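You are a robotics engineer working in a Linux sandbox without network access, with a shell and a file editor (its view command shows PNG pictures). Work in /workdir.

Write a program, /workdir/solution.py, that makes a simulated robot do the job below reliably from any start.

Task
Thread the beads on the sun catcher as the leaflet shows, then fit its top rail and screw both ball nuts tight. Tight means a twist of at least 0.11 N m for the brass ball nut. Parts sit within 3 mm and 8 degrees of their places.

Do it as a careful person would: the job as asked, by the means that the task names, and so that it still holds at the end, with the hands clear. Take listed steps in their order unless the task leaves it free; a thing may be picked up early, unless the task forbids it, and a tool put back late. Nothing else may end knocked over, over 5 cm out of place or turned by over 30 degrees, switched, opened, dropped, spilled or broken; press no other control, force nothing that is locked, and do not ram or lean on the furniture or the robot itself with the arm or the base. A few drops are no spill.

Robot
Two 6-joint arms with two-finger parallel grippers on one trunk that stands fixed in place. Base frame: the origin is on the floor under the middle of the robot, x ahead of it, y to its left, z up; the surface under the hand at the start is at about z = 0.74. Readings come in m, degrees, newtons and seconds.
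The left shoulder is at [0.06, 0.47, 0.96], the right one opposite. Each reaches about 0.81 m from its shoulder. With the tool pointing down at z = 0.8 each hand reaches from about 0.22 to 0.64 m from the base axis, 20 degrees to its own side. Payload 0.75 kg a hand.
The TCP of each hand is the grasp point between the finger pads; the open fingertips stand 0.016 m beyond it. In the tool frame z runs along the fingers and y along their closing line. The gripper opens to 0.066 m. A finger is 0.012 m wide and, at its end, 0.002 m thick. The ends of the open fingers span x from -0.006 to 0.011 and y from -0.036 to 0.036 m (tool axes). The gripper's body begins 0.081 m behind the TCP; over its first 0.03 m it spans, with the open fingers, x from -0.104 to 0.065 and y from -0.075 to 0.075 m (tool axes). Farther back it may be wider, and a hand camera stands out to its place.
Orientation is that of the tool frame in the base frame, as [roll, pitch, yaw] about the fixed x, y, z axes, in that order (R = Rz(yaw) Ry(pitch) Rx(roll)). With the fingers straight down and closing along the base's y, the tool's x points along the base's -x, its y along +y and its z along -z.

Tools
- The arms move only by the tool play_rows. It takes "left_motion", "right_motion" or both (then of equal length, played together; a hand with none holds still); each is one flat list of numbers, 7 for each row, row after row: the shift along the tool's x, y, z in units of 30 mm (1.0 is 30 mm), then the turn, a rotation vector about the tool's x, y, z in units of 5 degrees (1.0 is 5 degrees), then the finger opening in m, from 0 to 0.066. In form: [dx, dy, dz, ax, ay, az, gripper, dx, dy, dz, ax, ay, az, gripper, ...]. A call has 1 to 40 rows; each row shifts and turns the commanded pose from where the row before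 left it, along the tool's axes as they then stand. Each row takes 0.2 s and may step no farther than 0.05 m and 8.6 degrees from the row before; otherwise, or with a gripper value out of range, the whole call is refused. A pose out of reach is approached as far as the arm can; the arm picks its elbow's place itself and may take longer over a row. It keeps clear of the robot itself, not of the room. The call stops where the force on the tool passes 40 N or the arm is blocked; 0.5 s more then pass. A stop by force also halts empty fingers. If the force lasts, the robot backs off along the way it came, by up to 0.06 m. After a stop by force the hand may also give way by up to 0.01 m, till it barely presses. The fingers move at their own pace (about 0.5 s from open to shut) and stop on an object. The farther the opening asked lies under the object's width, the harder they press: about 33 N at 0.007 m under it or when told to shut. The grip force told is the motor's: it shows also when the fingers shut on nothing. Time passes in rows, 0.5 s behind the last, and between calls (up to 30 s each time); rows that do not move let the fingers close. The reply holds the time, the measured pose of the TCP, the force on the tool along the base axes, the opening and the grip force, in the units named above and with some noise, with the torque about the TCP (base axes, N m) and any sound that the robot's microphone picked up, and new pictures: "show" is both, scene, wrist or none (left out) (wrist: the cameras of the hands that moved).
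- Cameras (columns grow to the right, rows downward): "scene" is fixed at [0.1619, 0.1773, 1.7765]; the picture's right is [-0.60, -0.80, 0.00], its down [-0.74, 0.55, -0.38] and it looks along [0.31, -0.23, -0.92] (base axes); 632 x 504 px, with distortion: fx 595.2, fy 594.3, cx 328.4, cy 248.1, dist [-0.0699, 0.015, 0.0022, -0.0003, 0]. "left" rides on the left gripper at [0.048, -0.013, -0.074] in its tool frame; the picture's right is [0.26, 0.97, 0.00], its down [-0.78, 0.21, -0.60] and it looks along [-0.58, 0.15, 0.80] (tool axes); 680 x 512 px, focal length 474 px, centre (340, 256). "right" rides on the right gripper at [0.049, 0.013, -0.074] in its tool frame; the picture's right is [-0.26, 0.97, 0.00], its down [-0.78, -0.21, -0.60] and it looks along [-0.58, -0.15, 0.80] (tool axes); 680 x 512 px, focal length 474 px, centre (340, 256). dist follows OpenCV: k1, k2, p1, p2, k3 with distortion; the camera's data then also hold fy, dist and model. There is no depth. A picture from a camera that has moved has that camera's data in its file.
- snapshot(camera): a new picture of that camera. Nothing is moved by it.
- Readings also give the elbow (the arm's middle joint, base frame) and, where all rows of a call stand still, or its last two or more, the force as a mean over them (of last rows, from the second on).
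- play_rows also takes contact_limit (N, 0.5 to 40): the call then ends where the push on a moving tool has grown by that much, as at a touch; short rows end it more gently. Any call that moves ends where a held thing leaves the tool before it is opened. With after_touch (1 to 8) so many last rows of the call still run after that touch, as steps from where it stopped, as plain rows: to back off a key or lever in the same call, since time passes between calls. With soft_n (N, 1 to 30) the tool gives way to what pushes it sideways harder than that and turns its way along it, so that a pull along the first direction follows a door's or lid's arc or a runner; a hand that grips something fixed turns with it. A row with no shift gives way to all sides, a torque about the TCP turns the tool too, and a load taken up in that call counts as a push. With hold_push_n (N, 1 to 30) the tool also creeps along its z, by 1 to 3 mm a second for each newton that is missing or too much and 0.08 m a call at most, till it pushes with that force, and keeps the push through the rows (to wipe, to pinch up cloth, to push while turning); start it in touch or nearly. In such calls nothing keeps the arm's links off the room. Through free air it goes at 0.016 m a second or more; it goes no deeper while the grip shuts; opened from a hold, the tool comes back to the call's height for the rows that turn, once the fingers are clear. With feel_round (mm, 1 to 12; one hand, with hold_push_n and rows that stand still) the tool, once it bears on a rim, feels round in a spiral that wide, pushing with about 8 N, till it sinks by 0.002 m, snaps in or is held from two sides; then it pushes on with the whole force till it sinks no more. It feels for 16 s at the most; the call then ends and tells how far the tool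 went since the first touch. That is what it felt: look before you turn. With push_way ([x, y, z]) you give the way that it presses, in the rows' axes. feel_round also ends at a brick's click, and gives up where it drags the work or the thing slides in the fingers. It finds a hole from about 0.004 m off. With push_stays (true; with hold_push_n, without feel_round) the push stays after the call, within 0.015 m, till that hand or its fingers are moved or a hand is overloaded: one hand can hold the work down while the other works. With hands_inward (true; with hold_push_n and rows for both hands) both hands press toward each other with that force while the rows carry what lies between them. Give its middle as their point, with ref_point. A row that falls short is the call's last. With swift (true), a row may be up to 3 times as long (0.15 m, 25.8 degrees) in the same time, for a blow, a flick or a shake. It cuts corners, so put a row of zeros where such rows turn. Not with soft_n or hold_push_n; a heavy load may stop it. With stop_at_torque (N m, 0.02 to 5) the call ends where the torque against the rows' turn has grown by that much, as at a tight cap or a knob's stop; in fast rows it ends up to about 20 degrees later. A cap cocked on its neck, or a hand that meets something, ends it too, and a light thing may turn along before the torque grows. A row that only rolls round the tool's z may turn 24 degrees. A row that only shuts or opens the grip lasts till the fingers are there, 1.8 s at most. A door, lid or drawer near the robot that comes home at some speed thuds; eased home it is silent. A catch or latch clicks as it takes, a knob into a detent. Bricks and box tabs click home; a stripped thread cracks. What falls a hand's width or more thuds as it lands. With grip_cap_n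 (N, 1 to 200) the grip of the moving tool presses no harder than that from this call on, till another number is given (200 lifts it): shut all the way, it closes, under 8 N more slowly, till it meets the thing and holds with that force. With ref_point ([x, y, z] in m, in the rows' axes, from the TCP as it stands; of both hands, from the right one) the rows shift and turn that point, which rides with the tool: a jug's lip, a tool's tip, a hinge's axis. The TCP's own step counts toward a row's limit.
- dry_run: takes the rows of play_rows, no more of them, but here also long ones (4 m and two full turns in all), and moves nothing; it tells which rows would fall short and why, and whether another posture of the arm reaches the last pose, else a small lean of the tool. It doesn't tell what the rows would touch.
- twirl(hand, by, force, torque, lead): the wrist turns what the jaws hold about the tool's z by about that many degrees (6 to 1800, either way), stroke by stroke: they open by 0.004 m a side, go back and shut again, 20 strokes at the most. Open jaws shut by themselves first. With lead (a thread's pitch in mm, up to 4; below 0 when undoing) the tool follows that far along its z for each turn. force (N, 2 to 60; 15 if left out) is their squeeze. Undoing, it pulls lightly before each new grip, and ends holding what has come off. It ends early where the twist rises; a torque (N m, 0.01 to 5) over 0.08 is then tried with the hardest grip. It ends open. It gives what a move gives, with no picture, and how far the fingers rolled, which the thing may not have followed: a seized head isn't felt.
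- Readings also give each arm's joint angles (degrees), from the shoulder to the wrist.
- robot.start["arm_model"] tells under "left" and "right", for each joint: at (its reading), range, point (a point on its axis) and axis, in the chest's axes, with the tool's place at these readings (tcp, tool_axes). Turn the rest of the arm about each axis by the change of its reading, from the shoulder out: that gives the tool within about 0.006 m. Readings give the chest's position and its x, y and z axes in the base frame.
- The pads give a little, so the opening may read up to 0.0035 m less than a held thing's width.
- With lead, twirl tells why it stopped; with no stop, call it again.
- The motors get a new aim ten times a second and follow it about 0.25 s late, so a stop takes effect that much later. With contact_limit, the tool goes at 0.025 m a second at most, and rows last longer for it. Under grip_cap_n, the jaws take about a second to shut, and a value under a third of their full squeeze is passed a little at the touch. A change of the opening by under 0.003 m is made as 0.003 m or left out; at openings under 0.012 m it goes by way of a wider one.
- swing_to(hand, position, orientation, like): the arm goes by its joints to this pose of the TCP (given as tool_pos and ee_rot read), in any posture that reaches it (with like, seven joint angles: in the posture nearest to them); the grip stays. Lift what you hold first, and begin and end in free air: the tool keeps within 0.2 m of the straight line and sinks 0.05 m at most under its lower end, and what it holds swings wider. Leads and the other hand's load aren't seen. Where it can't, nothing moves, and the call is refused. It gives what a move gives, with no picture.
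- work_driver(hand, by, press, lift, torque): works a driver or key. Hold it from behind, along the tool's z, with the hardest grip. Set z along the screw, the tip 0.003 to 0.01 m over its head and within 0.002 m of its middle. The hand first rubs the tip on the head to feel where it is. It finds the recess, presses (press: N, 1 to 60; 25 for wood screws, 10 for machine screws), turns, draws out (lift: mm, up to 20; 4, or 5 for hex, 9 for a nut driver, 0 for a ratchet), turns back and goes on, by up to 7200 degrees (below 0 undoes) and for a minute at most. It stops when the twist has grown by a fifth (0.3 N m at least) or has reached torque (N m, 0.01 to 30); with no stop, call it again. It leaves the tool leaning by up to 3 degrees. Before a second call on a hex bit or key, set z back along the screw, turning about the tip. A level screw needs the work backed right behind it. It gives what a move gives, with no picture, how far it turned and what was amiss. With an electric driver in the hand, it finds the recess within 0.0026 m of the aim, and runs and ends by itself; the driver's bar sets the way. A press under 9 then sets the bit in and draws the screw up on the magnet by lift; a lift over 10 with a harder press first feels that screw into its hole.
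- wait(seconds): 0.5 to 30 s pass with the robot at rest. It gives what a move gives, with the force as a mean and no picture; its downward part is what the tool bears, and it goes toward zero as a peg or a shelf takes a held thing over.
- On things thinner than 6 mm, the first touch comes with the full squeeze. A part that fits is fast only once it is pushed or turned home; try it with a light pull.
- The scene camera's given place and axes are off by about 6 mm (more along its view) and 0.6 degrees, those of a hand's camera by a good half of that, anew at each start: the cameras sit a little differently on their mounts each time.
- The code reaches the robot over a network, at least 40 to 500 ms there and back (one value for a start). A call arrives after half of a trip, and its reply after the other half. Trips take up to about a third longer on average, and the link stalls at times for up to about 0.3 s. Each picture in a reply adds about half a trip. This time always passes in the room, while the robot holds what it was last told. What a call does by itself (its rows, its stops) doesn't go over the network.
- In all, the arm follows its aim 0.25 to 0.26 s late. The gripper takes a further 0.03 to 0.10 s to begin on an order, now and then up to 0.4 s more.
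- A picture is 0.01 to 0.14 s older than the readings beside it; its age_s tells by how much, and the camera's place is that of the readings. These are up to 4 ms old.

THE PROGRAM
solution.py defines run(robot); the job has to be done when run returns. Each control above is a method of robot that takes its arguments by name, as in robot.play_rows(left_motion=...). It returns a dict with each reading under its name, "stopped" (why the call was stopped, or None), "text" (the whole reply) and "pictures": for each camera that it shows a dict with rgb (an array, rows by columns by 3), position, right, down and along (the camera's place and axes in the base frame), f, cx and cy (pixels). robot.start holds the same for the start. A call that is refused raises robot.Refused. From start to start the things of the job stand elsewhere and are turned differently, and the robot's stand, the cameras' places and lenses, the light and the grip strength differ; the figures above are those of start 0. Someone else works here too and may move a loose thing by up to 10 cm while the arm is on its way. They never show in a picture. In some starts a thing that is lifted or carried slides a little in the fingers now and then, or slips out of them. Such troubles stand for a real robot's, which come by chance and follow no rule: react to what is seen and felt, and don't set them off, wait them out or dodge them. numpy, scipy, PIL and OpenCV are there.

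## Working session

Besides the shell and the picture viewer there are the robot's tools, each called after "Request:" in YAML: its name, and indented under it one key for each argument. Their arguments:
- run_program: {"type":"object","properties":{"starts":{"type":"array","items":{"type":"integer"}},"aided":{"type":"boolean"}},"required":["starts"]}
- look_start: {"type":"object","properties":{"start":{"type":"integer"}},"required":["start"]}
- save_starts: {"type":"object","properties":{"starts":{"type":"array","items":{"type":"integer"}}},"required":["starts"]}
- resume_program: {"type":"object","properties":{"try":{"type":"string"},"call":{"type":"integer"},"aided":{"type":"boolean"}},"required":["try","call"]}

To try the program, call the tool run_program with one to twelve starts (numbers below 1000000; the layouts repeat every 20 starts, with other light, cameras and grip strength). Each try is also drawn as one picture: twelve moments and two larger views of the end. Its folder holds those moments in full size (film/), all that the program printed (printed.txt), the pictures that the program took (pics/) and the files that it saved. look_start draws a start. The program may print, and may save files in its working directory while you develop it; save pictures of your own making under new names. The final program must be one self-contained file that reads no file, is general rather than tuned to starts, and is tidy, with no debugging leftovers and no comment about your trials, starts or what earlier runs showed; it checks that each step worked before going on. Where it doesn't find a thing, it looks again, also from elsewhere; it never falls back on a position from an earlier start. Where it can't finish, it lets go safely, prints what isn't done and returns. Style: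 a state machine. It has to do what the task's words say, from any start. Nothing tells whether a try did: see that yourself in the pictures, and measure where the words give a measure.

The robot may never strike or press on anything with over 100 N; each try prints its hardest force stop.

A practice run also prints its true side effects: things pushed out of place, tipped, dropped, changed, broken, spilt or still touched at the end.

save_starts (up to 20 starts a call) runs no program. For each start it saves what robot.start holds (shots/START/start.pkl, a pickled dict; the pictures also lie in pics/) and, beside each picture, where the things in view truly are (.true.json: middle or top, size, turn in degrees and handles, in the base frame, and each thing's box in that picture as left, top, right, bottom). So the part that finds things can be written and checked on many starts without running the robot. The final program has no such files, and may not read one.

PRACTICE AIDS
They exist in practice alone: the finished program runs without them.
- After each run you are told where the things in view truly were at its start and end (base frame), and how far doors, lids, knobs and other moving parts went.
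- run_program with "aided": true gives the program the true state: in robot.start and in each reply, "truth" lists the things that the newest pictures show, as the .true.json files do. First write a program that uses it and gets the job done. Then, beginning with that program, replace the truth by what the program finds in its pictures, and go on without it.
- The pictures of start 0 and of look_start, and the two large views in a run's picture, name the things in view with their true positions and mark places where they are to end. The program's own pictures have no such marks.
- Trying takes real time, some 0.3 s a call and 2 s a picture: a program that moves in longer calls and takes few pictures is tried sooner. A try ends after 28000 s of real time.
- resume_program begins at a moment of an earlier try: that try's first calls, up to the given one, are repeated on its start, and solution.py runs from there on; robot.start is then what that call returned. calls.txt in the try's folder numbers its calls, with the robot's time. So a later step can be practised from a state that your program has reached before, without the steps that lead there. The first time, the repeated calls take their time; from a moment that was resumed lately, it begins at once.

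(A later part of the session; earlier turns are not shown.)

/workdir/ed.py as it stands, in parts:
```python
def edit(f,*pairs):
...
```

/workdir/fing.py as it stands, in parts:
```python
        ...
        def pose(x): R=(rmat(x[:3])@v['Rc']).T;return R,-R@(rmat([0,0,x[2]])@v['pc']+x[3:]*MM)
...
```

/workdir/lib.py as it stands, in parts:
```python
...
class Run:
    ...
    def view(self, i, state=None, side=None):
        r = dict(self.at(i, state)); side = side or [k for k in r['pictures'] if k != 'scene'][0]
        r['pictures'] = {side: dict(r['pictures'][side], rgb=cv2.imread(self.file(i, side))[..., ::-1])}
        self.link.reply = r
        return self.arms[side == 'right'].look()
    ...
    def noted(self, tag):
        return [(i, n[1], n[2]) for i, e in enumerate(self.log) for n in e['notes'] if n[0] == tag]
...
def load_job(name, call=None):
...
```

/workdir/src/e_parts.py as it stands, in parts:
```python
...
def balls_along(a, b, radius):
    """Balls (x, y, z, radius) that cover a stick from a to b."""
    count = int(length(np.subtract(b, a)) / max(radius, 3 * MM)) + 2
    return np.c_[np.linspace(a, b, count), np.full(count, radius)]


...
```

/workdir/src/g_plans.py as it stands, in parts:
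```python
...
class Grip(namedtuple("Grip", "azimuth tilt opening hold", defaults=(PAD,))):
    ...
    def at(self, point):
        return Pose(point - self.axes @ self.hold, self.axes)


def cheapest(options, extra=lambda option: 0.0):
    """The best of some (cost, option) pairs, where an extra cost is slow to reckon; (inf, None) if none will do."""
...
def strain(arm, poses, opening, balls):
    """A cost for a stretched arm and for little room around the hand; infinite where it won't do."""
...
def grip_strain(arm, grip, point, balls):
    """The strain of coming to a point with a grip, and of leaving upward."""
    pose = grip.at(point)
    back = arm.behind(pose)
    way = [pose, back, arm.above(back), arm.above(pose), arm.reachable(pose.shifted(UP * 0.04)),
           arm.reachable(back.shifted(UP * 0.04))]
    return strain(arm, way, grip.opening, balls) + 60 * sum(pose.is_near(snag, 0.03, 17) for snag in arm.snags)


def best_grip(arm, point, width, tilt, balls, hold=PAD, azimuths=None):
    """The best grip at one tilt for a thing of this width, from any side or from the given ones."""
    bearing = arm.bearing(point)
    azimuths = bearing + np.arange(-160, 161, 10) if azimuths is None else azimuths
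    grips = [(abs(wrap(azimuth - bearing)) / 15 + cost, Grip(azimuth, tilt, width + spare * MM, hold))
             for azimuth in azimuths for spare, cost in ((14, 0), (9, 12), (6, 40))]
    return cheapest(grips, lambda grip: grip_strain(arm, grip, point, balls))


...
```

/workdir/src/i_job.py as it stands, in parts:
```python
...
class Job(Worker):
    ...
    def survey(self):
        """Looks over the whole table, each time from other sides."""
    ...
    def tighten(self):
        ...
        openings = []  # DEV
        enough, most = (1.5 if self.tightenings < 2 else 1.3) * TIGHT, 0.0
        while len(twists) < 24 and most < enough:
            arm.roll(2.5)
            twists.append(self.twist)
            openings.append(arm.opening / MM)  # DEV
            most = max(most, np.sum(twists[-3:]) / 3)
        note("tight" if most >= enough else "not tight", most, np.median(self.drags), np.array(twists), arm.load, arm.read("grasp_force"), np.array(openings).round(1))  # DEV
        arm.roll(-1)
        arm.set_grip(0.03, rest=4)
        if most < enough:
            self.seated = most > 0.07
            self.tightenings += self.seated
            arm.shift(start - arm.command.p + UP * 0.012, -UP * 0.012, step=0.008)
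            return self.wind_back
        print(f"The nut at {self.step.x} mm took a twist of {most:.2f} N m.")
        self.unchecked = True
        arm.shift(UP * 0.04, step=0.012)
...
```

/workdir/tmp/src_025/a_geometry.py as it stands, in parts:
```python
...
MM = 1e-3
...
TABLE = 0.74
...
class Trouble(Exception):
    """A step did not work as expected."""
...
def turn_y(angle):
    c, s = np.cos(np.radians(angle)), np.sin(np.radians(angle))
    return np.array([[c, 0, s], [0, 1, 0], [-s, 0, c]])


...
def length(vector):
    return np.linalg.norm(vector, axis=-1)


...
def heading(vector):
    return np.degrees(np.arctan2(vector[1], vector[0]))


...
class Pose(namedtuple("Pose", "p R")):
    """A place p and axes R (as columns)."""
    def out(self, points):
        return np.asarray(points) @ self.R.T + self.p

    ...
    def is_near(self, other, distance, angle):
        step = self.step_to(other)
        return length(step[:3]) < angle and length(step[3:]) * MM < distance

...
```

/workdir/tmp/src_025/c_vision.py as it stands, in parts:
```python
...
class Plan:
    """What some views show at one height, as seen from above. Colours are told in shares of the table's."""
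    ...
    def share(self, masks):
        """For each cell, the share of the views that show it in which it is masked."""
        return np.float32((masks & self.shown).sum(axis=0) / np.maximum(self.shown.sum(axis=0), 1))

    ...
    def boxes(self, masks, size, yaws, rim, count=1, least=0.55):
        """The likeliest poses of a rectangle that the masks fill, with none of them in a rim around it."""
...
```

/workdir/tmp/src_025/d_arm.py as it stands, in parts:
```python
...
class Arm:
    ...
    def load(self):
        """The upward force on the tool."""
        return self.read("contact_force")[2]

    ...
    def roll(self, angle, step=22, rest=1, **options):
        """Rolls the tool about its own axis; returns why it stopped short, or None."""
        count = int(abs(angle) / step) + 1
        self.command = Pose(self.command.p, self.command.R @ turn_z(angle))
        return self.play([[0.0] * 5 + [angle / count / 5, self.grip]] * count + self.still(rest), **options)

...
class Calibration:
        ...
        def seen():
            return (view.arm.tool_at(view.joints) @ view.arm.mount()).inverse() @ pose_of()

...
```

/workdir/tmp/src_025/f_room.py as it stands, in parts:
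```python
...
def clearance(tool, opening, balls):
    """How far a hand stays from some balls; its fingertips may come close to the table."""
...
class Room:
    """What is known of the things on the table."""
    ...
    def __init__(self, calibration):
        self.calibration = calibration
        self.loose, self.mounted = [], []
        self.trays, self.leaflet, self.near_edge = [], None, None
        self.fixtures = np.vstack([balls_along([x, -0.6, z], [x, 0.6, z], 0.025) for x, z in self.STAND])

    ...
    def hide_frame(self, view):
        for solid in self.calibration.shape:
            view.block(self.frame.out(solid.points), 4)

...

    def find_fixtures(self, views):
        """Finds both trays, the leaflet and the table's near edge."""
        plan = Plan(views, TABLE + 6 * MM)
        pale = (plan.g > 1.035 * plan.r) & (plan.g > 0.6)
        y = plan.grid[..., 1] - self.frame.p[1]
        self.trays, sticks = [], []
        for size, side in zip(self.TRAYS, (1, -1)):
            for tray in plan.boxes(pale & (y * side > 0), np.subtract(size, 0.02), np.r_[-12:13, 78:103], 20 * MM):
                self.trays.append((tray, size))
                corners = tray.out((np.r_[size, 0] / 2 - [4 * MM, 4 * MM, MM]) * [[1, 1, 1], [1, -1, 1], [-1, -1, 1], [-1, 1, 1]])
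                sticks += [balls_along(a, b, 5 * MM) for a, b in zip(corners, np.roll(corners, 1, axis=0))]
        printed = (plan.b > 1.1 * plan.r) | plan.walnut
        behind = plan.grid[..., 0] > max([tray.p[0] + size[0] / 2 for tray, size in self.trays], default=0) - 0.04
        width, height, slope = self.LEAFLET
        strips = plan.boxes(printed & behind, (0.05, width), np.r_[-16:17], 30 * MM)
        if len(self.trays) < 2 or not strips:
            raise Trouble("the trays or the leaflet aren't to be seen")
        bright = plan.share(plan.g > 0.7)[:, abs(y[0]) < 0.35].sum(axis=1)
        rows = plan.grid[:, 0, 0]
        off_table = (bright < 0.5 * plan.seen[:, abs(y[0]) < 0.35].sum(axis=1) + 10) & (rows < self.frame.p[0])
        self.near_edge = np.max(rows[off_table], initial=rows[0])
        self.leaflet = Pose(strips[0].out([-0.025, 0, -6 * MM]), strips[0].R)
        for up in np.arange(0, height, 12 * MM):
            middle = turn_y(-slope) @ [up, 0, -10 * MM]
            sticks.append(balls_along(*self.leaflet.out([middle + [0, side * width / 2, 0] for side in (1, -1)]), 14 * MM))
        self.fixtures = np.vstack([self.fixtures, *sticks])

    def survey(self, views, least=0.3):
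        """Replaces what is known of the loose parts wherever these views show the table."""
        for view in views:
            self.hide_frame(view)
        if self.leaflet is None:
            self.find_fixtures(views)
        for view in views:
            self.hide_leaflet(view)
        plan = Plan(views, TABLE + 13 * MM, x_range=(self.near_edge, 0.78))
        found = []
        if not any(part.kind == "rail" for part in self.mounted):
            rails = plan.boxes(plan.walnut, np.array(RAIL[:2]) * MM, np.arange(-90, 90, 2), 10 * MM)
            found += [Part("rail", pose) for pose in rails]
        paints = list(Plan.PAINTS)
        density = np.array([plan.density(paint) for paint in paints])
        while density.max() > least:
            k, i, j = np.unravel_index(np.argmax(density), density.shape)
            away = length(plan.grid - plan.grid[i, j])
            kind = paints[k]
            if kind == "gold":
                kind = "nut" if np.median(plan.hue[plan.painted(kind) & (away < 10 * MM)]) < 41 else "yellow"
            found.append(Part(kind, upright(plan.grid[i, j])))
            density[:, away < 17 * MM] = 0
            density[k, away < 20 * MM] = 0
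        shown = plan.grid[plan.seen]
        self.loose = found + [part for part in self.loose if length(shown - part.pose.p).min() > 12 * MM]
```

```bash
cd /workdir && cat src/d_arm.py src/dev.py build.py lib.py
```

```text
# -------------------------------------------------------------------- arms

class Link:
    """The robot and its newest reply."""

    def __init__(self, robot):
        self.robot, self.reply = robot, robot.start

    def call(self, control, **arguments):
        try:
            self.reply = getattr(self.robot, control)(**arguments)
        except self.robot.Refused as refusal:
            raise Trouble(f"{control} was refused: {refusal}") from refusal
        return self.reply


class Arm:
    """One arm, moved and read in true coordinates.

    errors holds what separates the readings from the truth: six joint offsets,
    the shoulder's shift, and the camera's turn and shift on its mount.
    sag is how far the joints rest from the command; a stop takes that into the command.
    snags holds the tool poses at which something has just failed.
    """

    ERROR_SPREAD = np.array([1.0, 0.4, 0.4, 2.5, 2.5, 2.0, 6, 6, 3, 0.5, 0.5, 0.5, 4, 4, 4])
    LOW = np.array([-110, -35, 33, -120, 14, -171])
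    HIGH = np.array([110, 68, 150, 120, 121, 171])
    SAG = np.array([0, 0.6, 0.3, 0, 0.1, 0])
    WIDE = 0.066
    REACH = 0.585
    TOUCH = 4.5  # Going down through free air, the force that is read stays under this.

    def __init__(self, link, side):
        self.link, self.side = link, side
        start = link.reply
        self.linkage = Linkage(start["arm_model"][side], np.array(start["chest position"]))
        self.errors = np.zeros(15)
        self.command, self.grip = self.reading, self.WIDE
        self.sag, self.offsets, self.snags = 0.0, [], []
        place = self.linkage.shoulder * [1, 0.88, 1] + [0.27, 0, 0.05]
        self.home = Pose(place, pointing(self.bearing(place)))
        picture = start["pictures"][side]
        axes = Rotation.from_matrix(np.c_[picture["right"], picture["down"], picture["along"]]).as_matrix()
        self.given_mount = self.reading.inverse() @ Pose(np.array(picture["position"]), axes)

    def read(self, name):
        return self.link.reply[f"{self.side}_{name}"]

    @property
    def reading(self):
        return Pose(np.array(self.read("tool_pos")), Rotation.from_euler("xyz", self.read("ee_rot"), True).as_matrix())

    @property
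    def joints(self):
        return self.linkage.inverse(self.reading)

    @property
    def opening(self):
        return self.read("opening")

    @property
    def load(self):
        """The upward force on the tool."""
        return self.read("contact_force")[2]

    @property
    def torque(self):
        """The torque against a clockwise roll of the tool while it points down."""
        return self.read("moment")[2]

    @property
    def tool(self):
        return self.tool_at(self.joints)

    @property
    def aim(self):
        """Where the tool should come to rest, unloaded, under the present command."""
        return self.tool_at(self.linkage.inverse(self.command) + self.sag)

    def tool_at(self, joints):
        return self.linkage.forward(joints + self.errors[:6]).shifted(self.errors[6:9] * MM)

    def joints_for(self, pose):
        return self.linkage.inverse(pose.shifted(-self.errors[6:9] * MM)) - self.errors[:6]

    def mount(self):
        return self.given_mount.nudged(self.errors[9:])

    def ease(self, pose):
        """How many degrees the nearest joint keeps from its limit; below 0 out of reach."""
        q = self.joints_for(pose)
        return min(np.min(q - self.LOW), np.min(self.HIGH - q))

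    def bearing(self, point):
        return heading(point - self.linkage.shoulder)

    def reachable(self, pose):
        """A pose, drawn in a little where the arm wouldn't reach it."""
        wrist = pose.backed(Linkage.HAND).p - self.linkage.shoulder - self.errors[6:9] * MM
        excess = length(wrist[:2]) - np.sqrt(self.REACH ** 2 - wrist[2] ** 2)
        return pose.shifted(-unit(wrist * [1, 1, 0]) * np.clip(excess, 0, 0.05))

    def above(self, pose):
        return self.reachable(pose.shifted(UP * max(SAFE - pose.p[2], 0)))

    def behind(self, pose):
        """The pose from which to look at what the fingers would hold at a pose."""
        return self.reachable(pose.backed(0.055))

    def aimed_at(self, point, azimuth, tilt, distance):
        """The tool pose from which the camera has a point in the clear part of its picture."""
        axes, mount = pointing(azimuth, tilt), self.mount()
        return Pose(point - axes @ (mount.p + unit(np.array([-0.46, 0, 0.89])) * distance), axes)

    def way(self, a, b, step):
        """Joint angles along the straight way from pose a to pose b."""
        qa, qb = self.joints_for(a), self.joints_for(b)
        twist = turn_of(b.R @ a.R.T)
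        by_joints = length(twist) > 25
        angle = max(length(twist), by_joints * np.max(abs(qb - qa)[3:]))
        count = int(np.ceil(max(length(b.p - a.p) / step, angle / min(7.0, 700 * step), 1e-6)))
        way = []
        for share in np.arange(1, count + 1) / count:
            between = qa + (qb - qa) * share
            axes = self.tool_at(between).R if by_joints else turn(twist * share) @ a.R
            q = self.joints_for(Pose(a.p + (b.p - a.p) * share, axes))
            way.append(q if q[2] > min(qa[2], qb[2], 26) - 1 else between)
        return way

    def rows_to(self, command):
        """Rows from the commanded pose to a new one."""
        twist = turn_of(self.command.R.T @ command.R)
        shift = command.p - self.command.p
        count = int(max(length(shift) / 0.049, length(twist) / 8.5)) + 1
        rows = [[*(shift / count @ self.command.R @ turn(twist * k / count) / 0.03), *(twist / count / 5), self.grip]
                for k in range(count)]
        self.command = command
        return rows

    def still(self, count):
        return [[0.0] * 6 + [self.grip]] * count

    def play(self, rows, **options):
        """Plays rows; returns why they stopped short, or None."""
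        for first in range(0, len(rows), 40):
            motion = [float(value) for row in rows[first:first + 40] for value in row]
            reply = self.link.call("play_rows", **{f"{self.side}_motion": motion}, **options)
            short = any("out of reach" in name for name in reply)
            if reply["stopped"] or short:
                self.command, self.sag = self.reading, 0.0
                return reply["stopped"] or "out of reach"
        return None

    def move(self, *poses, step=0.035, rest=1, grip=None, **options):
        """Goes straight from pose to pose, to within some millimetres; returns why it stopped short, or None."""
        self.grip, self.offsets = self.grip if grip is None else grip, []
        here, rows = self.aim, []
        for pose in poses:
            for q in self.way(here, pose, step):
                rows += self.rows_to(self.linkage.forward(q - self.sag))
            here = pose
            rows += self.still(rest if pose is poses[-1] else 1)
        return self.play(rows, **options)

    def go(self, *poses, **options):
        """A move that has to run to its end."""
        stopped = self.move(*poses, **options)
        if stopped:
            raise Trouble(f"the {self.side} arm stopped: {stopped}")

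    def shift(self, *ways, step=0.02, rest=0, **options):
        """Shifts the commanded pose without turning it; returns why it stopped short, or None."""
        rows = []
        for way in ways:
            count = int(length(way) / step) + 1
            for _ in range(count):
                rows += self.rows_to(self.command.shifted(way / count))
            rows += self.still(rest if way is ways[-1] else 1)
        return self.play(rows, **options)

    def hover(self, point, tolerance):
        """Brings the TCP over a point, and no more than 3 mm under or 1.3 mm over its height; returns whether it met something.

        The joints stick and slip, so small corrections are no use. The arm comes down again
        and again by the same way, each time aimed off by the mean of its offsets so far.
        """
        axes = turn_z(self.bearing(point))
        for attempt in range(18):
            leeway = tolerance * (1 + attempt / 18)
            miss = (self.tool.p - point) @ axes
            if self.offsets and length(miss[:2]) < leeway and miss[2] > -3 * MM:
                if miss[2] < 1.3 * MM:
                    break
                turning, ways = False, [-UP * miss[2]]
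            else:
                turning = not self.offsets or bool(abs(miss[1]) > 0.7 * leeway)
                if self.offsets:
                    offset = np.mean([offset for offset, _ in self.offsets[-4:]], axis=0)
                    offset[1] = np.mean([offset[1] for offset, turned in self.offsets if turned][-4:])
                else:
                    offset = (self.tool.p - self.command.p) @ axes - [0, 0, 4 * MM]
                run_up = axes @ [0, 12 * MM * turning, 20 * MM]
                way = ((point + UP * 0.7 * MM - self.command.p) @ axes - offset) * [1, turning, 1]
                ways = [axes @ way + run_up, -run_up]
            stopped = self.shift(*ways, step=0.012)
            if stopped:
                raise Trouble(f"the {self.side} arm stopped: {stopped}")
            if self.load > self.TOUCH:
                note("hover touch", attempt, (self.tool.p - point) @ axes / MM, self.load)  # DEV
                return True
            self.offsets.append(((self.tool.p - self.command.p) @ axes, turning))
        note("hover", attempt, miss / MM)  # DEV
        return False

    def sink(self, z, step=8 * MM, press=3.2):
        """Goes straight down to a height, unless the force grows by press on the way; returns whether it did."""
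        limit, budget = max(self.load, 1.0) + press, self.tool.p[2] - z + 25 * MM
        while self.tool.p[2] > z + 0.8 * MM:
            way = np.clip(self.tool.p[2] - z + 0.5 * MM, 2 * MM, step)
            budget -= way
            if budget < 0 or self.shift(-UP * way, step=0.004) or self.load > limit:
                return True
        return False

    def strain_to(self, z):
        """Goes straight up or down to a height under a load, which the soft joints take up only bit by bit."""
        sense = np.sign(z - self.tool.p[2])
        for _ in range(16):
            way = (z - self.tool.p[2]) * sense
            if way < MM or self.shift(UP * sense * np.clip(way, 4 * MM, 12 * MM), step=0.004):
                break

    def twist(self, turns):
        """Turns the commanded pose about the TCP by a vector in the base's axes."""
        return self.play(self.rows_to(Pose(self.command.p, turn(turns) @ self.command.R)))

    @property
    def rolled(self):
        """The last joint's angle, counted as a nut is tightened."""
        return self.linkage.sense * self.joints[5]

    def roll(self, angle, step=22, rest=1, **options):
        """Rolls the tool about its own axis; returns why it stopped short, or None."""
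        count = int(abs(angle) / step) + 1
        self.command = Pose(self.command.p, self.command.R @ turn_z(angle))
        return self.play([[0.0] * 5 + [angle / count / 5, self.grip]] * count + self.still(rest), **options)

    def swing_to(self, pose):
        """Goes by the joints; afterwards the commanded pose is known exactly."""
        command = self.linkage.forward(self.joints_for(pose))
        angles = Rotation.from_matrix(command.R).as_euler("xyz", True)
        reply = self.link.call("swing_to", hand=self.side, position=command.p.tolist(), orientation=angles.tolist())
        self.command, self.sag = (self.reading, 0.0) if reply["stopped"] else (command, self.SAG)

    def set_grip(self, opening, rest=3, **options):
        self.grip = opening
        return self.play(self.still(rest), **options)

    def look(self):
        """The picture that came with the last move, or else a new one."""
        if self.side not in (self.link.reply.get("pictures") or {}):
            self.play(self.still(1), show="wrist")
        return View(self, self.link.reply["pictures"][self.side])


class Calibration:
    """A Kalman filter over both arms' errors and the frame's place (x, y in mm) and yaw."""

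    PER_PICTURE = spread(0.06, 0.2)

    def __init__(self, arms):
        self.arms = arms
        self.place, self.shape = np.array([450.0, -70.0, 0.0]), FRAME
        self.reset()

    def reset(self):
        self.covariance = np.diag(np.r_[Arm.ERROR_SPREAD, Arm.ERROR_SPREAD, 200, 200, 30] ** 2)

    def refine(self, finger_views, frame_views):
        """Goes through all pictures once more, now from a nearly right state."""
        errors = np.concatenate([arm.errors / arm.ERROR_SPREAD ** 2 for arm in self.arms])
        self.reset()
        for view in finger_views:
            self.see_fingers(view)
        for view in frame_views:
            self.see_frame(view, (6, 4, 2.5, 2.5))
        self.shift(-self.covariance[:, :30] @ errors)

    @property
    def frame(self):
        return upright([*self.place[:2] * MM, TABLE], self.place[2])

    def put_frame(self, pose, shift, yaw):
        """Takes the frame to be at a new pose, known to so many mm and degrees."""
        self.place = np.r_[pose.p[:2] / MM, self.place[2] + wrap(heading(pose.R[:, 0]) - self.place[2], 180)]
        self.covariance[30:], self.covariance[:, 30:] = 0, 0
        self.loosen_frame(shift, yaw)

    def loosen_frame(self, shift, yaw):
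        self.covariance[30:, 30:] += np.diag(np.square([shift, shift, yaw]))

    def shift(self, change):
        for index, arm in enumerate(self.arms):
            arm.errors = arm.errors + change[15 * index:15 * index + 15]
        self.place = self.place + change[30:]

    def absorb(self, view, shape, pose_of, accept, reaches, start=None):
        """Fits a shape whose pose follows from the state, and updates the state if accept(fit)."""
        def seen():
            return (view.arm.tool_at(view.joints) @ view.arm.mount()).inverse() @ pose_of()

        view.locate()
        prior = view.camera @ seen()
        rates = np.zeros((6, 33))
        first = 15 * self.arms.index(view.arm)
        for index in [*range(first, first + 15), 30, 31, 32]:
            change = np.eye(33)[index] * 0.01
            self.shift(change)
            rates[:, index] = prior.step_to(view.camera @ seen()) / 0.01
            self.shift(-change)
        covariance = rates @ self.covariance @ rates.T + self.PER_PICTURE
        fit = fit_shape(view, shape, prior, covariance, reaches, start)
        if not accept(fit):
            return None
        stiffness = np.linalg.inv(covariance)
        gain = self.covariance @ rates.T
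        self.shift(gain @ stiffness @ prior.step_to(fit.pose))
        self.covariance -= gain @ (stiffness - stiffness @ np.linalg.solve(stiffness + fit.info, stiffness)) @ gain.T
        view.locate()
        return fit

    def see_fingers(self, view):
        """Ties the camera's mount to the fingertips; returns whether they were found."""
        shape = finger_shape(view.opening)
        view.locate()
        view.blocked[:] = 0
        edges = cv2.GaussianBlur(view.image, (0, 0), 2.5) @ np.float32(TONES["dark"])
        outline = outline_of(view, shape, view.tool, 6)
        shifts = np.array([(x, y, z) for x in range(-12, 13, 2) for y in range(-12, 13, 2) for z in range(-12, 13, 3)])
        shifts = shifts * MM @ view.camera.R.T
        pixels = view.project(view.tool.out(outline.points) + shifts[:, None])
        contrast = view.sample(edges, pixels - 4 * outline.normals) - view.sample(edges, pixels + 4 * outline.normals)
        start = view.tool.shifted(shifts[np.argmax(np.minimum(contrast, 50).sum(axis=1))])
        fit = self.absorb(view, shape, lambda: view.arm.tool_at(view.joints),
                          lambda fit: min(support(fit, 0), support(fit, 1)) > 0.6, (10, 6, 4, 2.5, 2.5), start)
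        return fit is not None

    def see_frame(self, view, reaches=(10, 6, 4, 2.5, 2.5), least=50, start=None):
        """Updates the state from the frame's picture; returns whether it was found."""
        def accept(fit):
            return support(fit, slice(1, None), least) > 0.55 and support(fit, least=least) > 0.55

        return self.absorb(view, self.shape, lambda: self.frame, accept, reaches, start) is not None

    def find_frame(self, view, moved):
        """Searches a whole picture for the frame, which has either moved or is where the other arm saw it."""
        place, covariance = self.place, self.covariance.copy()
        plan = Plan([view], TABLE + BASE[2] * MM, 5 * MM)
        boxes = plan.boxes(plan.walnut, np.array(BASE[:2]) * MM, np.arange(-90, 90, 4), 28 * MM, 5, 0.3)
        starts = [upright([*box.p[:2], TABLE], place[2] + wrap(heading(box.R[:, 0]) - place[2], 180)) for box in boxes]
        nearby = sorted(level_grid((-16, 17), (-16, 17), 0.0, 8).reshape(-1, 3), key=length)
        starts += [self.frame.nudged(np.r_[0, 0, yaw, shift]) for yaw in (0, -7, 7) for shift in nearby] * moved
        for start in starts:
            if moved:
                self.put_frame(start, 30, 8)
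            if self.see_frame(view, (24, 16, 12, 8, 6, 4, 2.5, 2.5), 80, start):
                return True
            self.place, self.covariance = place, covariance.copy()
        return False
import re, pickle, sys, time, traceback, copy
np.set_printoptions(suppress=True, linewidth=200, precision=2, legacy="1.25")
LOG, JOB, NOTES = [], [], open('notes.txt', 'w')
def strip(reply):
    r = dict(reply); r["pictures"] = {k: {a: b for a, b in v.items() if a != "rgb"} for k, v in (reply.get("pictures") or {}).items()}
    return r
def state():
    if not JOB or not hasattr(JOB[0], "calibration"): return None
    c = JOB[0].calibration
    return dict(errors={a.side: a.errors.copy() for a in c.arms}, place=c.place.copy())
_call = Link.call
def call(self, control, **arguments):
    LOG[-1]["state"] = state()
    stack = [f.name for f in traceback.extract_stack()[:-1] if f.filename.endswith("solution.py")]
    try: reply = _call(self, control, **arguments)
    except Trouble as t:
        print("REFUSED", t); raise
    LOG.append(dict(control=control, args=arguments, reply=strip(reply), stack=stack, notes=[]))
    if reply.get("stopped"): note("stopped", reply["stopped"])
    return reply
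Link.call = call
def note(tag, *what, **data):
    LOG[-1]["notes"].append((tag, what, data))
    print(f"[{len(LOG) - 1} {LOG[-1]['reply']['clock']:.0f}s]", tag, re.sub(r"(\.\d{3})\d+", r"\1", " ".join(map(str, what))), file=NOTES, flush=True)
def truth(name):
    return [t for t in LOG[-1]["reply"].get("truth", []) if name in t["name"]]
CKPT = {}
def dumps(x):
    import io
    class P(pickle.Pickler):
        def persistent_id(self, o):
            if o is JOB[0].link: return "link"
            if isinstance(o, type) and globals().get(o.__name__) is o and o.__module__ == Pose.__module__: return o.__name__
    f = io.BytesIO(); P(f).dump(x); return f.getvalue()
def loads(b, link):
    import io
    class U(pickle.Unpickler):
        def persistent_load(self, k): return link if k == "link" else globals()[k]
    return U(io.BytesIO(b)).load()
def checkpoint(job, state):
    n = len(LOG) - 1 + int(FLAGS.get("call", 0))
    CKPT.setdefault(n, (state.__name__, dumps(job.__dict__), dumps(LOG[0].get("first", LOG[0]["reply"]))))
    pickle.dump(CKPT, open("ckpt.pkl", "wb"))
    return n
_init = Job.__init__
def init(self, robot):
    JOB.append(self); _init(self, robot)
    if "layers" in FLAGS: self.todo = self.todo[:int(FLAGS["layers"])] + self.todo[5:]
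Job.__init__ = init
_run = run
def run(robot):
    LOG.append(dict(control="start", args={}, reply=strip(robot.start), stack=[], notes=[]))
    t0 = time.process_time()
    try:
        if "RESUME" in globals():
            job = Job.__new__(Job); JOB.append(job); link = Link(robot)
            job.__dict__.update(loads(RESUME[1], link))
            for part in job.room.loose + job.room.mounted: part.__init__(part.kind, part.pose)
            LOG[0]["first"] = loads(RESUME[2], link)
            job.work(getattr(job, FLAGS.get("state", RESUME[0])))
        else: _run(robot)
    except Exception: traceback.print_exc(file=sys.stdout)
    LOG[-1]["state"] = state()
    print("cpu", round(time.process_time() - t0), "calls", len(LOG))
    def plain(x):
        if isinstance(x, Pose): return ("Pose", x.p, x.R)
        if isinstance(x, dict): return {k: plain(v) for k, v in x.items()}
        if isinstance(x, (list, tuple)): return [plain(v) for v in x]
        return x
    pickle.dump(plain(LOG), open("log.pkl", "wb"))
"""python build.py            -> final solution.py
   python build.py dev [extra.py] [K=V ...] -> with logging (and an experiment that overrides things)"""
import glob, sys
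text = "".join(open(f).read() for f in sorted(glob.glob("/workdir/src/[a-z]_*.py")))
if len(sys.argv) == 1:
    text = "".join(l for l in text.splitlines(True) if not l.rstrip().endswith("# DEV"))
else:
    flags = dict(a.split("=") for a in sys.argv[2:] if "=" in a)
    text += f"\n\nFLAGS = {flags!r}\n" + open("/workdir/src/dev.py").read()
    if "resume" in flags:
        import pickle
        text += f"\nRESUME = {pickle.load(open('/workdir/runs/' + flags['resume'] + '/ckpt.pkl', 'rb'))[int(flags['call'])]!r}\n"
    for a in sys.argv[2:]:
        if "=" not in a: text += "\n" + open(a).read()
compile(text, "solution.py", "exec")
open("/workdir/solution.py", "w").write(text)
print(text.count("\n"), "lines")
import glob, pickle, os, sys, time
for _f in sorted(glob.glob('/workdir/src/[a-z]_*.py')): exec(compile(open(_f).read(), _f, 'exec'))
from mont import mont
VERBOSE=[False]
def note(tag,*what,**data):
    if VERBOSE[0]: print(tag,*what)
np.set_printoptions(suppress=True, linewidth=200, precision=2)
class FakeRobot:
    Refused = KeyError
    def __init__(self, start): self.start = start
def overlay(view, items, scale=2, crop=None):
    im = cv2.resize(view.rgb[..., ::-1], None, fx=scale, fy=scale, interpolation=cv2.INTER_CUBIC).copy()
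    bl = cv2.resize(view.blocked, None, fx=scale, fy=scale, interpolation=cv2.INTER_NEAREST)
    cv2.drawContours(im, cv2.findContours(bl, cv2.RETR_LIST, cv2.CHAIN_APPROX_NONE)[0], -1, (0, 0, 200), 1)
    for shape, pose in items:
        o = outline_of(view, shape, pose, 4)
        if not len(o.piece): continue
        e, w = find_edges(view, shape, o, 2.5)
        for u, ee, ww in zip(o.pixels, e, w):
            cv2.circle(im, tuple(int(v) for v in ((u + .5) * scale - .5) * 4), 5, (0, 255, 0) if ww > 0 and length(u - ee) < 1.3 else (255, 0, 255), -1, cv2.LINE_AA, 2)
    if crop is not None:
        (x, y), r = crop; x = int(np.clip(x, r, 680 - r)); y = int(np.clip(y, r, 512 - r))
        im = im[(y - r) * scale:(y + r) * scale, (x - r) * scale:(x + r) * scale]
    return im[::-1, ::-1]
class Run:
    def __init__(self, name):
        self.dir = sorted(glob.glob(f'/workdir/runs/{name}'))[-1]
        self.log = pickle.load(open(self.dir + '/log.pkl', 'rb'))
        self.link = Link(FakeRobot(self.log[0].get('first', self.log[0]['reply'])))
        self.arms = [Arm(self.link, 'left'), Arm(self.link, 'right')]
        self.cal = Calibration(self.arms)
    def at(self, i, state=None):
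        self.link.reply = r = self.log[i]['reply']
        st = self.log[i if state is None else state].get('state')
        if st:
            for a in self.arms: a.errors = st['errors'][a.side]
            self.cal.place = st['place']
        return r
    def view(self, i, state=None, side=None):
        r = dict(self.at(i, state)); side = side or [k for k in r['pictures'] if k != 'scene'][0]
        r['pictures'] = {side: dict(r['pictures'][side], rgb=cv2.imread(self.file(i, side))[..., ::-1])}
        self.link.reply = r
        return self.arms[side == 'right'].look()
    def file(self, i, side):
        return sorted(glob.glob(f'{self.dir}/pics/*_{side}.png'), key=lambda f: int(os.path.basename(f).split('_')[0]))[sum(side in e['reply']['pictures'] for e in self.log[:i])]
    def noted(self, tag):
        return [(i, n[1], n[2]) for i, e in enumerate(self.log) for n in e['notes'] if n[0] == tag]
def unplain(x): return Pose(x[1], x[2])
def joint_log(R, arm):
    """per call: (index, commanded joints, measured joints)"""
    out = []; R.at(0); cmd = arm.reading
    for i, e in enumerate(R.log):
        R.at(i)
        if e['control'] == 'swing_to' and e['args']['hand'] == arm.side:
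            cmd = Pose(np.array(e['args']['position']), Rotation.from_euler('xyz', e['args']['orientation'], True).as_matrix())
        elif e['args'].get(arm.side + '_motion'):
            for row in np.reshape(e['args'][arm.side + '_motion'], (-1, 7)):
                cmd = Pose(cmd.out(row[:3] * .03), cmd.R @ turn(row[3:6] * 5))
            if e['reply']['stopped']: cmd = arm.reading
        else: continue
        out.append((i, arm.linkage.inverse(cmd), arm.joints))
    return out
def torques(arm):
    q = arm.joints; P = arm.linkage.forward(q); F = np.array(arm.read('contact_force')); M = np.array(arm.read('moment'))
    t = []
    for k in range(6):
        s = P.step_to(arm.linkage.forward(q + np.eye(6)[k] * .01)) / np.radians(.01)
        t.append(np.radians(s[:3]) @ M + s[3:] * MM @ F)
    return np.array(t)
def load_job(name, call=None):
    import io
    R = Run(name); C = pickle.load(open(R.dir + '/ckpt.pkl', 'rb'))
    call = max(k for k in C if call is None or k <= call)
    class U(pickle.Unpickler):
        def persistent_load(self, k): return R.link if k == "link" else globals()[k]
    job = Job.__new__(Job); job.__dict__.update(U(io.BytesIO(C[call][1])).load())
    for part in job.room.loose + job.room.mounted: part.__init__(part.kind, part.pose)
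    job.calibration.shape = job.room.frame_shape(job.room.mounted)
    R.link.reply = R.log[min(call, len(R.log) - 1)]['reply']
    return R, job, C[call][0]
def draw_room(room, extra=(), name='tmp/a.png'):
    im = np.full((700, 1100, 3), 255, np.uint8)
    px = lambda p: (int(500 - p[1] * 1000), int(800 - p[0] * 1000))
    for b in room.balls():
        if b[2] < .8: cv2.circle(im, px(b), int(b[3] * 1000), (120, 120, 120), 1)
    for p in room.loose:
        cv2.putText(im, p.kind[:3], px(p.pose.p), 0, .4, (200, 0, 0))
        cv2.line(im, px(p.pose.p), px(p.pose.p + p.pose.axis * .03), (0, 0, 255), 2)
    for p in extra: cv2.circle(im, px(p), 3, (0, 160, 0), -1)
    cv2.imwrite(name, im)
```

```bash
cd /workdir && cp -r src tmp/src_026 && cat > tmp/e.py <<'EOF'
import sys; sys.path.insert(0,'/workdir')
from ed import edit
edit('src/f_room.py',
 (('''        self.trays, self.leaflet, self.near_edge = [], None, None
''', '''    @property
    def frame(self):'''), '''        self.trays, self.leaflet, self.near_edge, self.fixtures = [], None, None, None

'''),
 (('''    def find_fixtures(self, views):''', '''    def survey(self, views'''), '''    def find_fixtures(self, views):
        """Finds both trays, the leaflet and the table's near edge; changes nothing unless they all show."""
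        plan = Plan(views, TABLE + 6 * MM)
        pale = (plan.g > 1.035 * plan.r) & (plan.g > 0.6)
        y = plan.grid[..., 1] - self.frame.p[1]
        trays = [(tray, size) for size, side in zip(self.TRAYS, (1, -1))
                 for tray in plan.boxes(pale & (y * side > 0), np.subtract(size, 0.02), np.r_[-25:26, 65:116], 20 * MM)]
        printed = (plan.b > 1.1 * plan.r) | plan.walnut
        behind = plan.grid[..., 0] > max([tray.p[0] + size[0] / 2 for tray, size in trays], default=0) - 0.04
        width, height, slope = self.LEAFLET
        strips = plan.boxes(printed & behind, (0.05, width), np.r_[-16:17], 30 * MM)
        if len(trays) < 2 or not strips:
            return
        bright = plan.share(plan.g > 0.7)[:, abs(y[0]) < 0.35].sum(axis=1)
        rows = plan.grid[:, 0, 0]
        off_table = (bright < 0.5 * plan.seen[:, abs(y[0]) < 0.35].sum(axis=1) + 10) & (rows < self.frame.p[0])
        self.near_edge = np.max(rows[off_table], initial=rows[0])
        self.trays, self.leaflet = trays, Pose(strips[0].out([-0.025, 0, -6 * MM]), strips[0].R)
        sticks = [([x, -0.6, z], [x, 0.6, z], 0.025) for x, z in self.STAND]
        for tray, size in trays:
            corners = tray.out((np.r_[size, 0] / 2 - [4 * MM, 4 * MM, MM]) * [[1, 1, 1], [1, -1, 1], [-1, -1, 1], [-1, 1, 1]])
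            sticks += [(a, b, 5 * MM) for a, b in zip(corners, np.roll(corners, 1, axis=0))]
        for up in np.arange(0, height, 12 * MM):
            middle = turn_y(-slope) @ [up, 0, -10 * MM]
            sticks.append((*self.leaflet.out([middle + [0, side * width / 2, 0] for side in (1, -1)]), 14 * MM))
        self.fixtures = np.vstack([balls_along(*stick) for stick in sticks])

'''),
 ('''        if self.leaflet is None:
            self.find_fixtures(views)
''', '''        self.find_fixtures(views)
        if not self.trays:
            raise Trouble("the trays or the leaflet aren't to be seen")
'''))
edit('src/g_plans.py',
 ('''    return strain(arm, way, grip.opening, balls) + 60 * sum(pose.is_near(snag, 0.03, 17) for snag in arm.snags)
''', '''    snags = [snag for snag in arm.snags if length(snag.p - pose.p) < 0.03]
    alike = sum(60 * pose.is_near(snag, 0.03, 17) + 25 * (abs(pose.R[:, 1] @ snag.R[:, 1]) > 0.93) for snag in snags)
    return strain(arm, way, grip.opening, balls) + alike
'''),
 ('''    return cheapest(grips, lambda grip: grip_strain(arm, grip, point, balls))
''', '''
    def effort(grip):
        cost = grip_strain(arm, grip, point, balls)
        closing = (clearance(grip.at(point), opening, balls) for opening in np.linspace(grip.opening, width, 4)[1:])
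        return cost if cost < np.inf and min(closing) > 0 else np.inf

    return cheapest(grips, effort)
'''))
edit('src/i_job.py', ('''        arm.roll(-1)
''', ''))
EOF
python tmp/e.py && ls runs | tail -8 && cat > t29.py <<'EOF'
from lib import *
for name in sys.argv[1:]:
    R = Run(name); C = pickle.load(open(R.dir + '/ckpt.pkl', 'rb'))
    print(R.dir)
    for i, what, _ in R.noted('surveyed'):
        R2, job, st = load_job(name, i - 1)
        idx = [k for k in range(i, 0, -1) if R.log[k]['reply']['pictures'] and 'survey' in R.log[k]['stack']][:12]
        views = [R.view(k, i) for k in idx]
        room = Room(R.cal); room.mounted = job.room.mounted; R.cal.shape = job.calibration.shape
        t = time.time()
        for v in views: room.hide_frame(v)
        room.find_fixtures(views)
        print(i, [(np.round(t.p[:2] * 1000), round(heading(t.R[:, 0]))) for t, s in room.trays], room.near_edge, room.leaflet and (room.leaflet.p, round(heading(room.leaflet.R[:, 0]))), round(time.time() - t, 1))
EOF
python t29.py '026*13' '026*10' '026*_8'
```

```text
025_start6
025_start7
026_start10
026_start11
026_start12
026_start13
026_start8
026_start9
/workdir/runs/026_start13
38 [(array([412., 254.]), -1), (array([ 416., -296.]), 0)] 0.19400000000000006 (array([0.56, 0.03, 0.74]), 1) 2.8
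220 [(array([412., 254.]), -1), (array([ 416., -296.]), 0)] 0.19400000000000006 (array([0.56, 0.03, 0.74]), 2) 3.0
322 [(array([426., 256.]), 2), (array([ 416., -296.]), 0)] 0.19600000000000006 (array([0.56, 0.03, 0.74]), 2) 2.9
355 [(array([422., 258.]), 2), (array([ 416., -296.]), 1)] 0.19400000000000006 (array([0.56, 0.03, 0.74]), 2) 3.0
386 [(array([422., 258.]), 2), (array([ 416., -296.]), 1)] 0.19400000000000006 (array([0.56, 0.03, 0.74]), 2) 3.0
415 [(array([422., 258.]), 2), (array([ 416., -296.]), 1)] 0.19600000000000006 (array([0.56, 0.03, 0.74]), 2) 3.0
443 [(array([422., 256.]), 1), (array([ 416., -296.]), 1)] 0.19400000000000006 (array([0.56, 0.03, 0.74]), 2) 3.0
472 [(array([422., 256.]), 1), (array([ 416., -296.]), 1)] 0.19400000000000006 (array([0.56, 0.03, 0.74]), 2) 3.0
505 [(array([422., 256.]), 2), (array([ 416., -296.]), 1)] 0.19600000000000006 (array([0.56, 0.03, 0.74]), 2) 3.1
/workdir/runs/026_start10
38 [(array([366., 254.]), 0), (array([ 370., -298.]), 1)] 0.17400000000000004 (array([0.54, 0.01, 0.74]), -8) 3.0
267 [(array([364., 254.]), 1), (array([ 372., -298.]), 1)] 0.17400000000000004 (array([0.54, 0.01, 0.74]), -8) 2.9
503 [(array([364., 256.]), 0), (array([ 368., -296.]), 1)] 0.17400000000000004 (array([0.54, 0.01, 0.74]), -8) 2.9
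655 [(array([366., 254.]), 1), (array([ 370., -298.]), 1)] 0.17600000000000005 (array([0.54, 0.01, 0.74]), -8) 2.8Traceback (most recent call last):
  File "/workdir/t29.py", line 3, in <module>
    R = Run(name); C = pickle.load(open(R.dir + '/ckpt.pkl', 'rb'))
  File "/workdir/lib.py", line 27, in __init__
    self.dir = sorted(glob.glob(f'/workdir/runs/{name}'))[-1]
               ~~~~~~~~~~~~~~~~~~~~~~~~~~~~~~~~~~~~~~~~~~^^^^
IndexError: list index out of range
```

```bash
cd /workdir && sed -i 's/np.r_\[-25:26, 65:116\]/np.r_[-15:16, 75:106]/' src/f_room.py && python build.py dev && grep -h surveyed runs/026_start*/notes.txt | cut -c1-100 | head -20
```

```text
2253 lines
[38 80s] surveyed 18 ['rail', 'nut', 'nut']
[267 510s] surveyed 13 ['rail', 'nut', 'nut']
[503 975s] surveyed 6 ['rail', 'nut', 'nut']
[655 1258s] surveyed 2 ['nut', 'nut']
[38 81s] surveyed 18 ['rail', 'nut', 'nut']
[38 102s] surveyed 18 ['rail', 'nut', 'nut']
[38 79s] surveyed 18 ['rail', 'nut', 'nut']
[220 429s] surveyed 15 ['rail', 'nut', 'nut']
[322 625s] surveyed 13 ['rail', 'nut', 'nut']
[355 708s] surveyed 13 ['rail', 'nut', 'nut']
[386 794s] surveyed 13 ['rail', 'nut', 'nut']
[415 875s] surveyed 13 ['rail', 'nut', 'nut']
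[443 944s] surveyed 13 ['rail', 'nut', 'nut']
[472 1021s] surveyed 13 ['rail', 'nut', 'nut']
[505 1106s] surveyed 13 ['rail', 'nut', 'nut']
[38 89s] surveyed 18 ['rail', 'nut', 'nut']
[38 85s] surveyed 18 ['rail', 'nut', 'nut']
```

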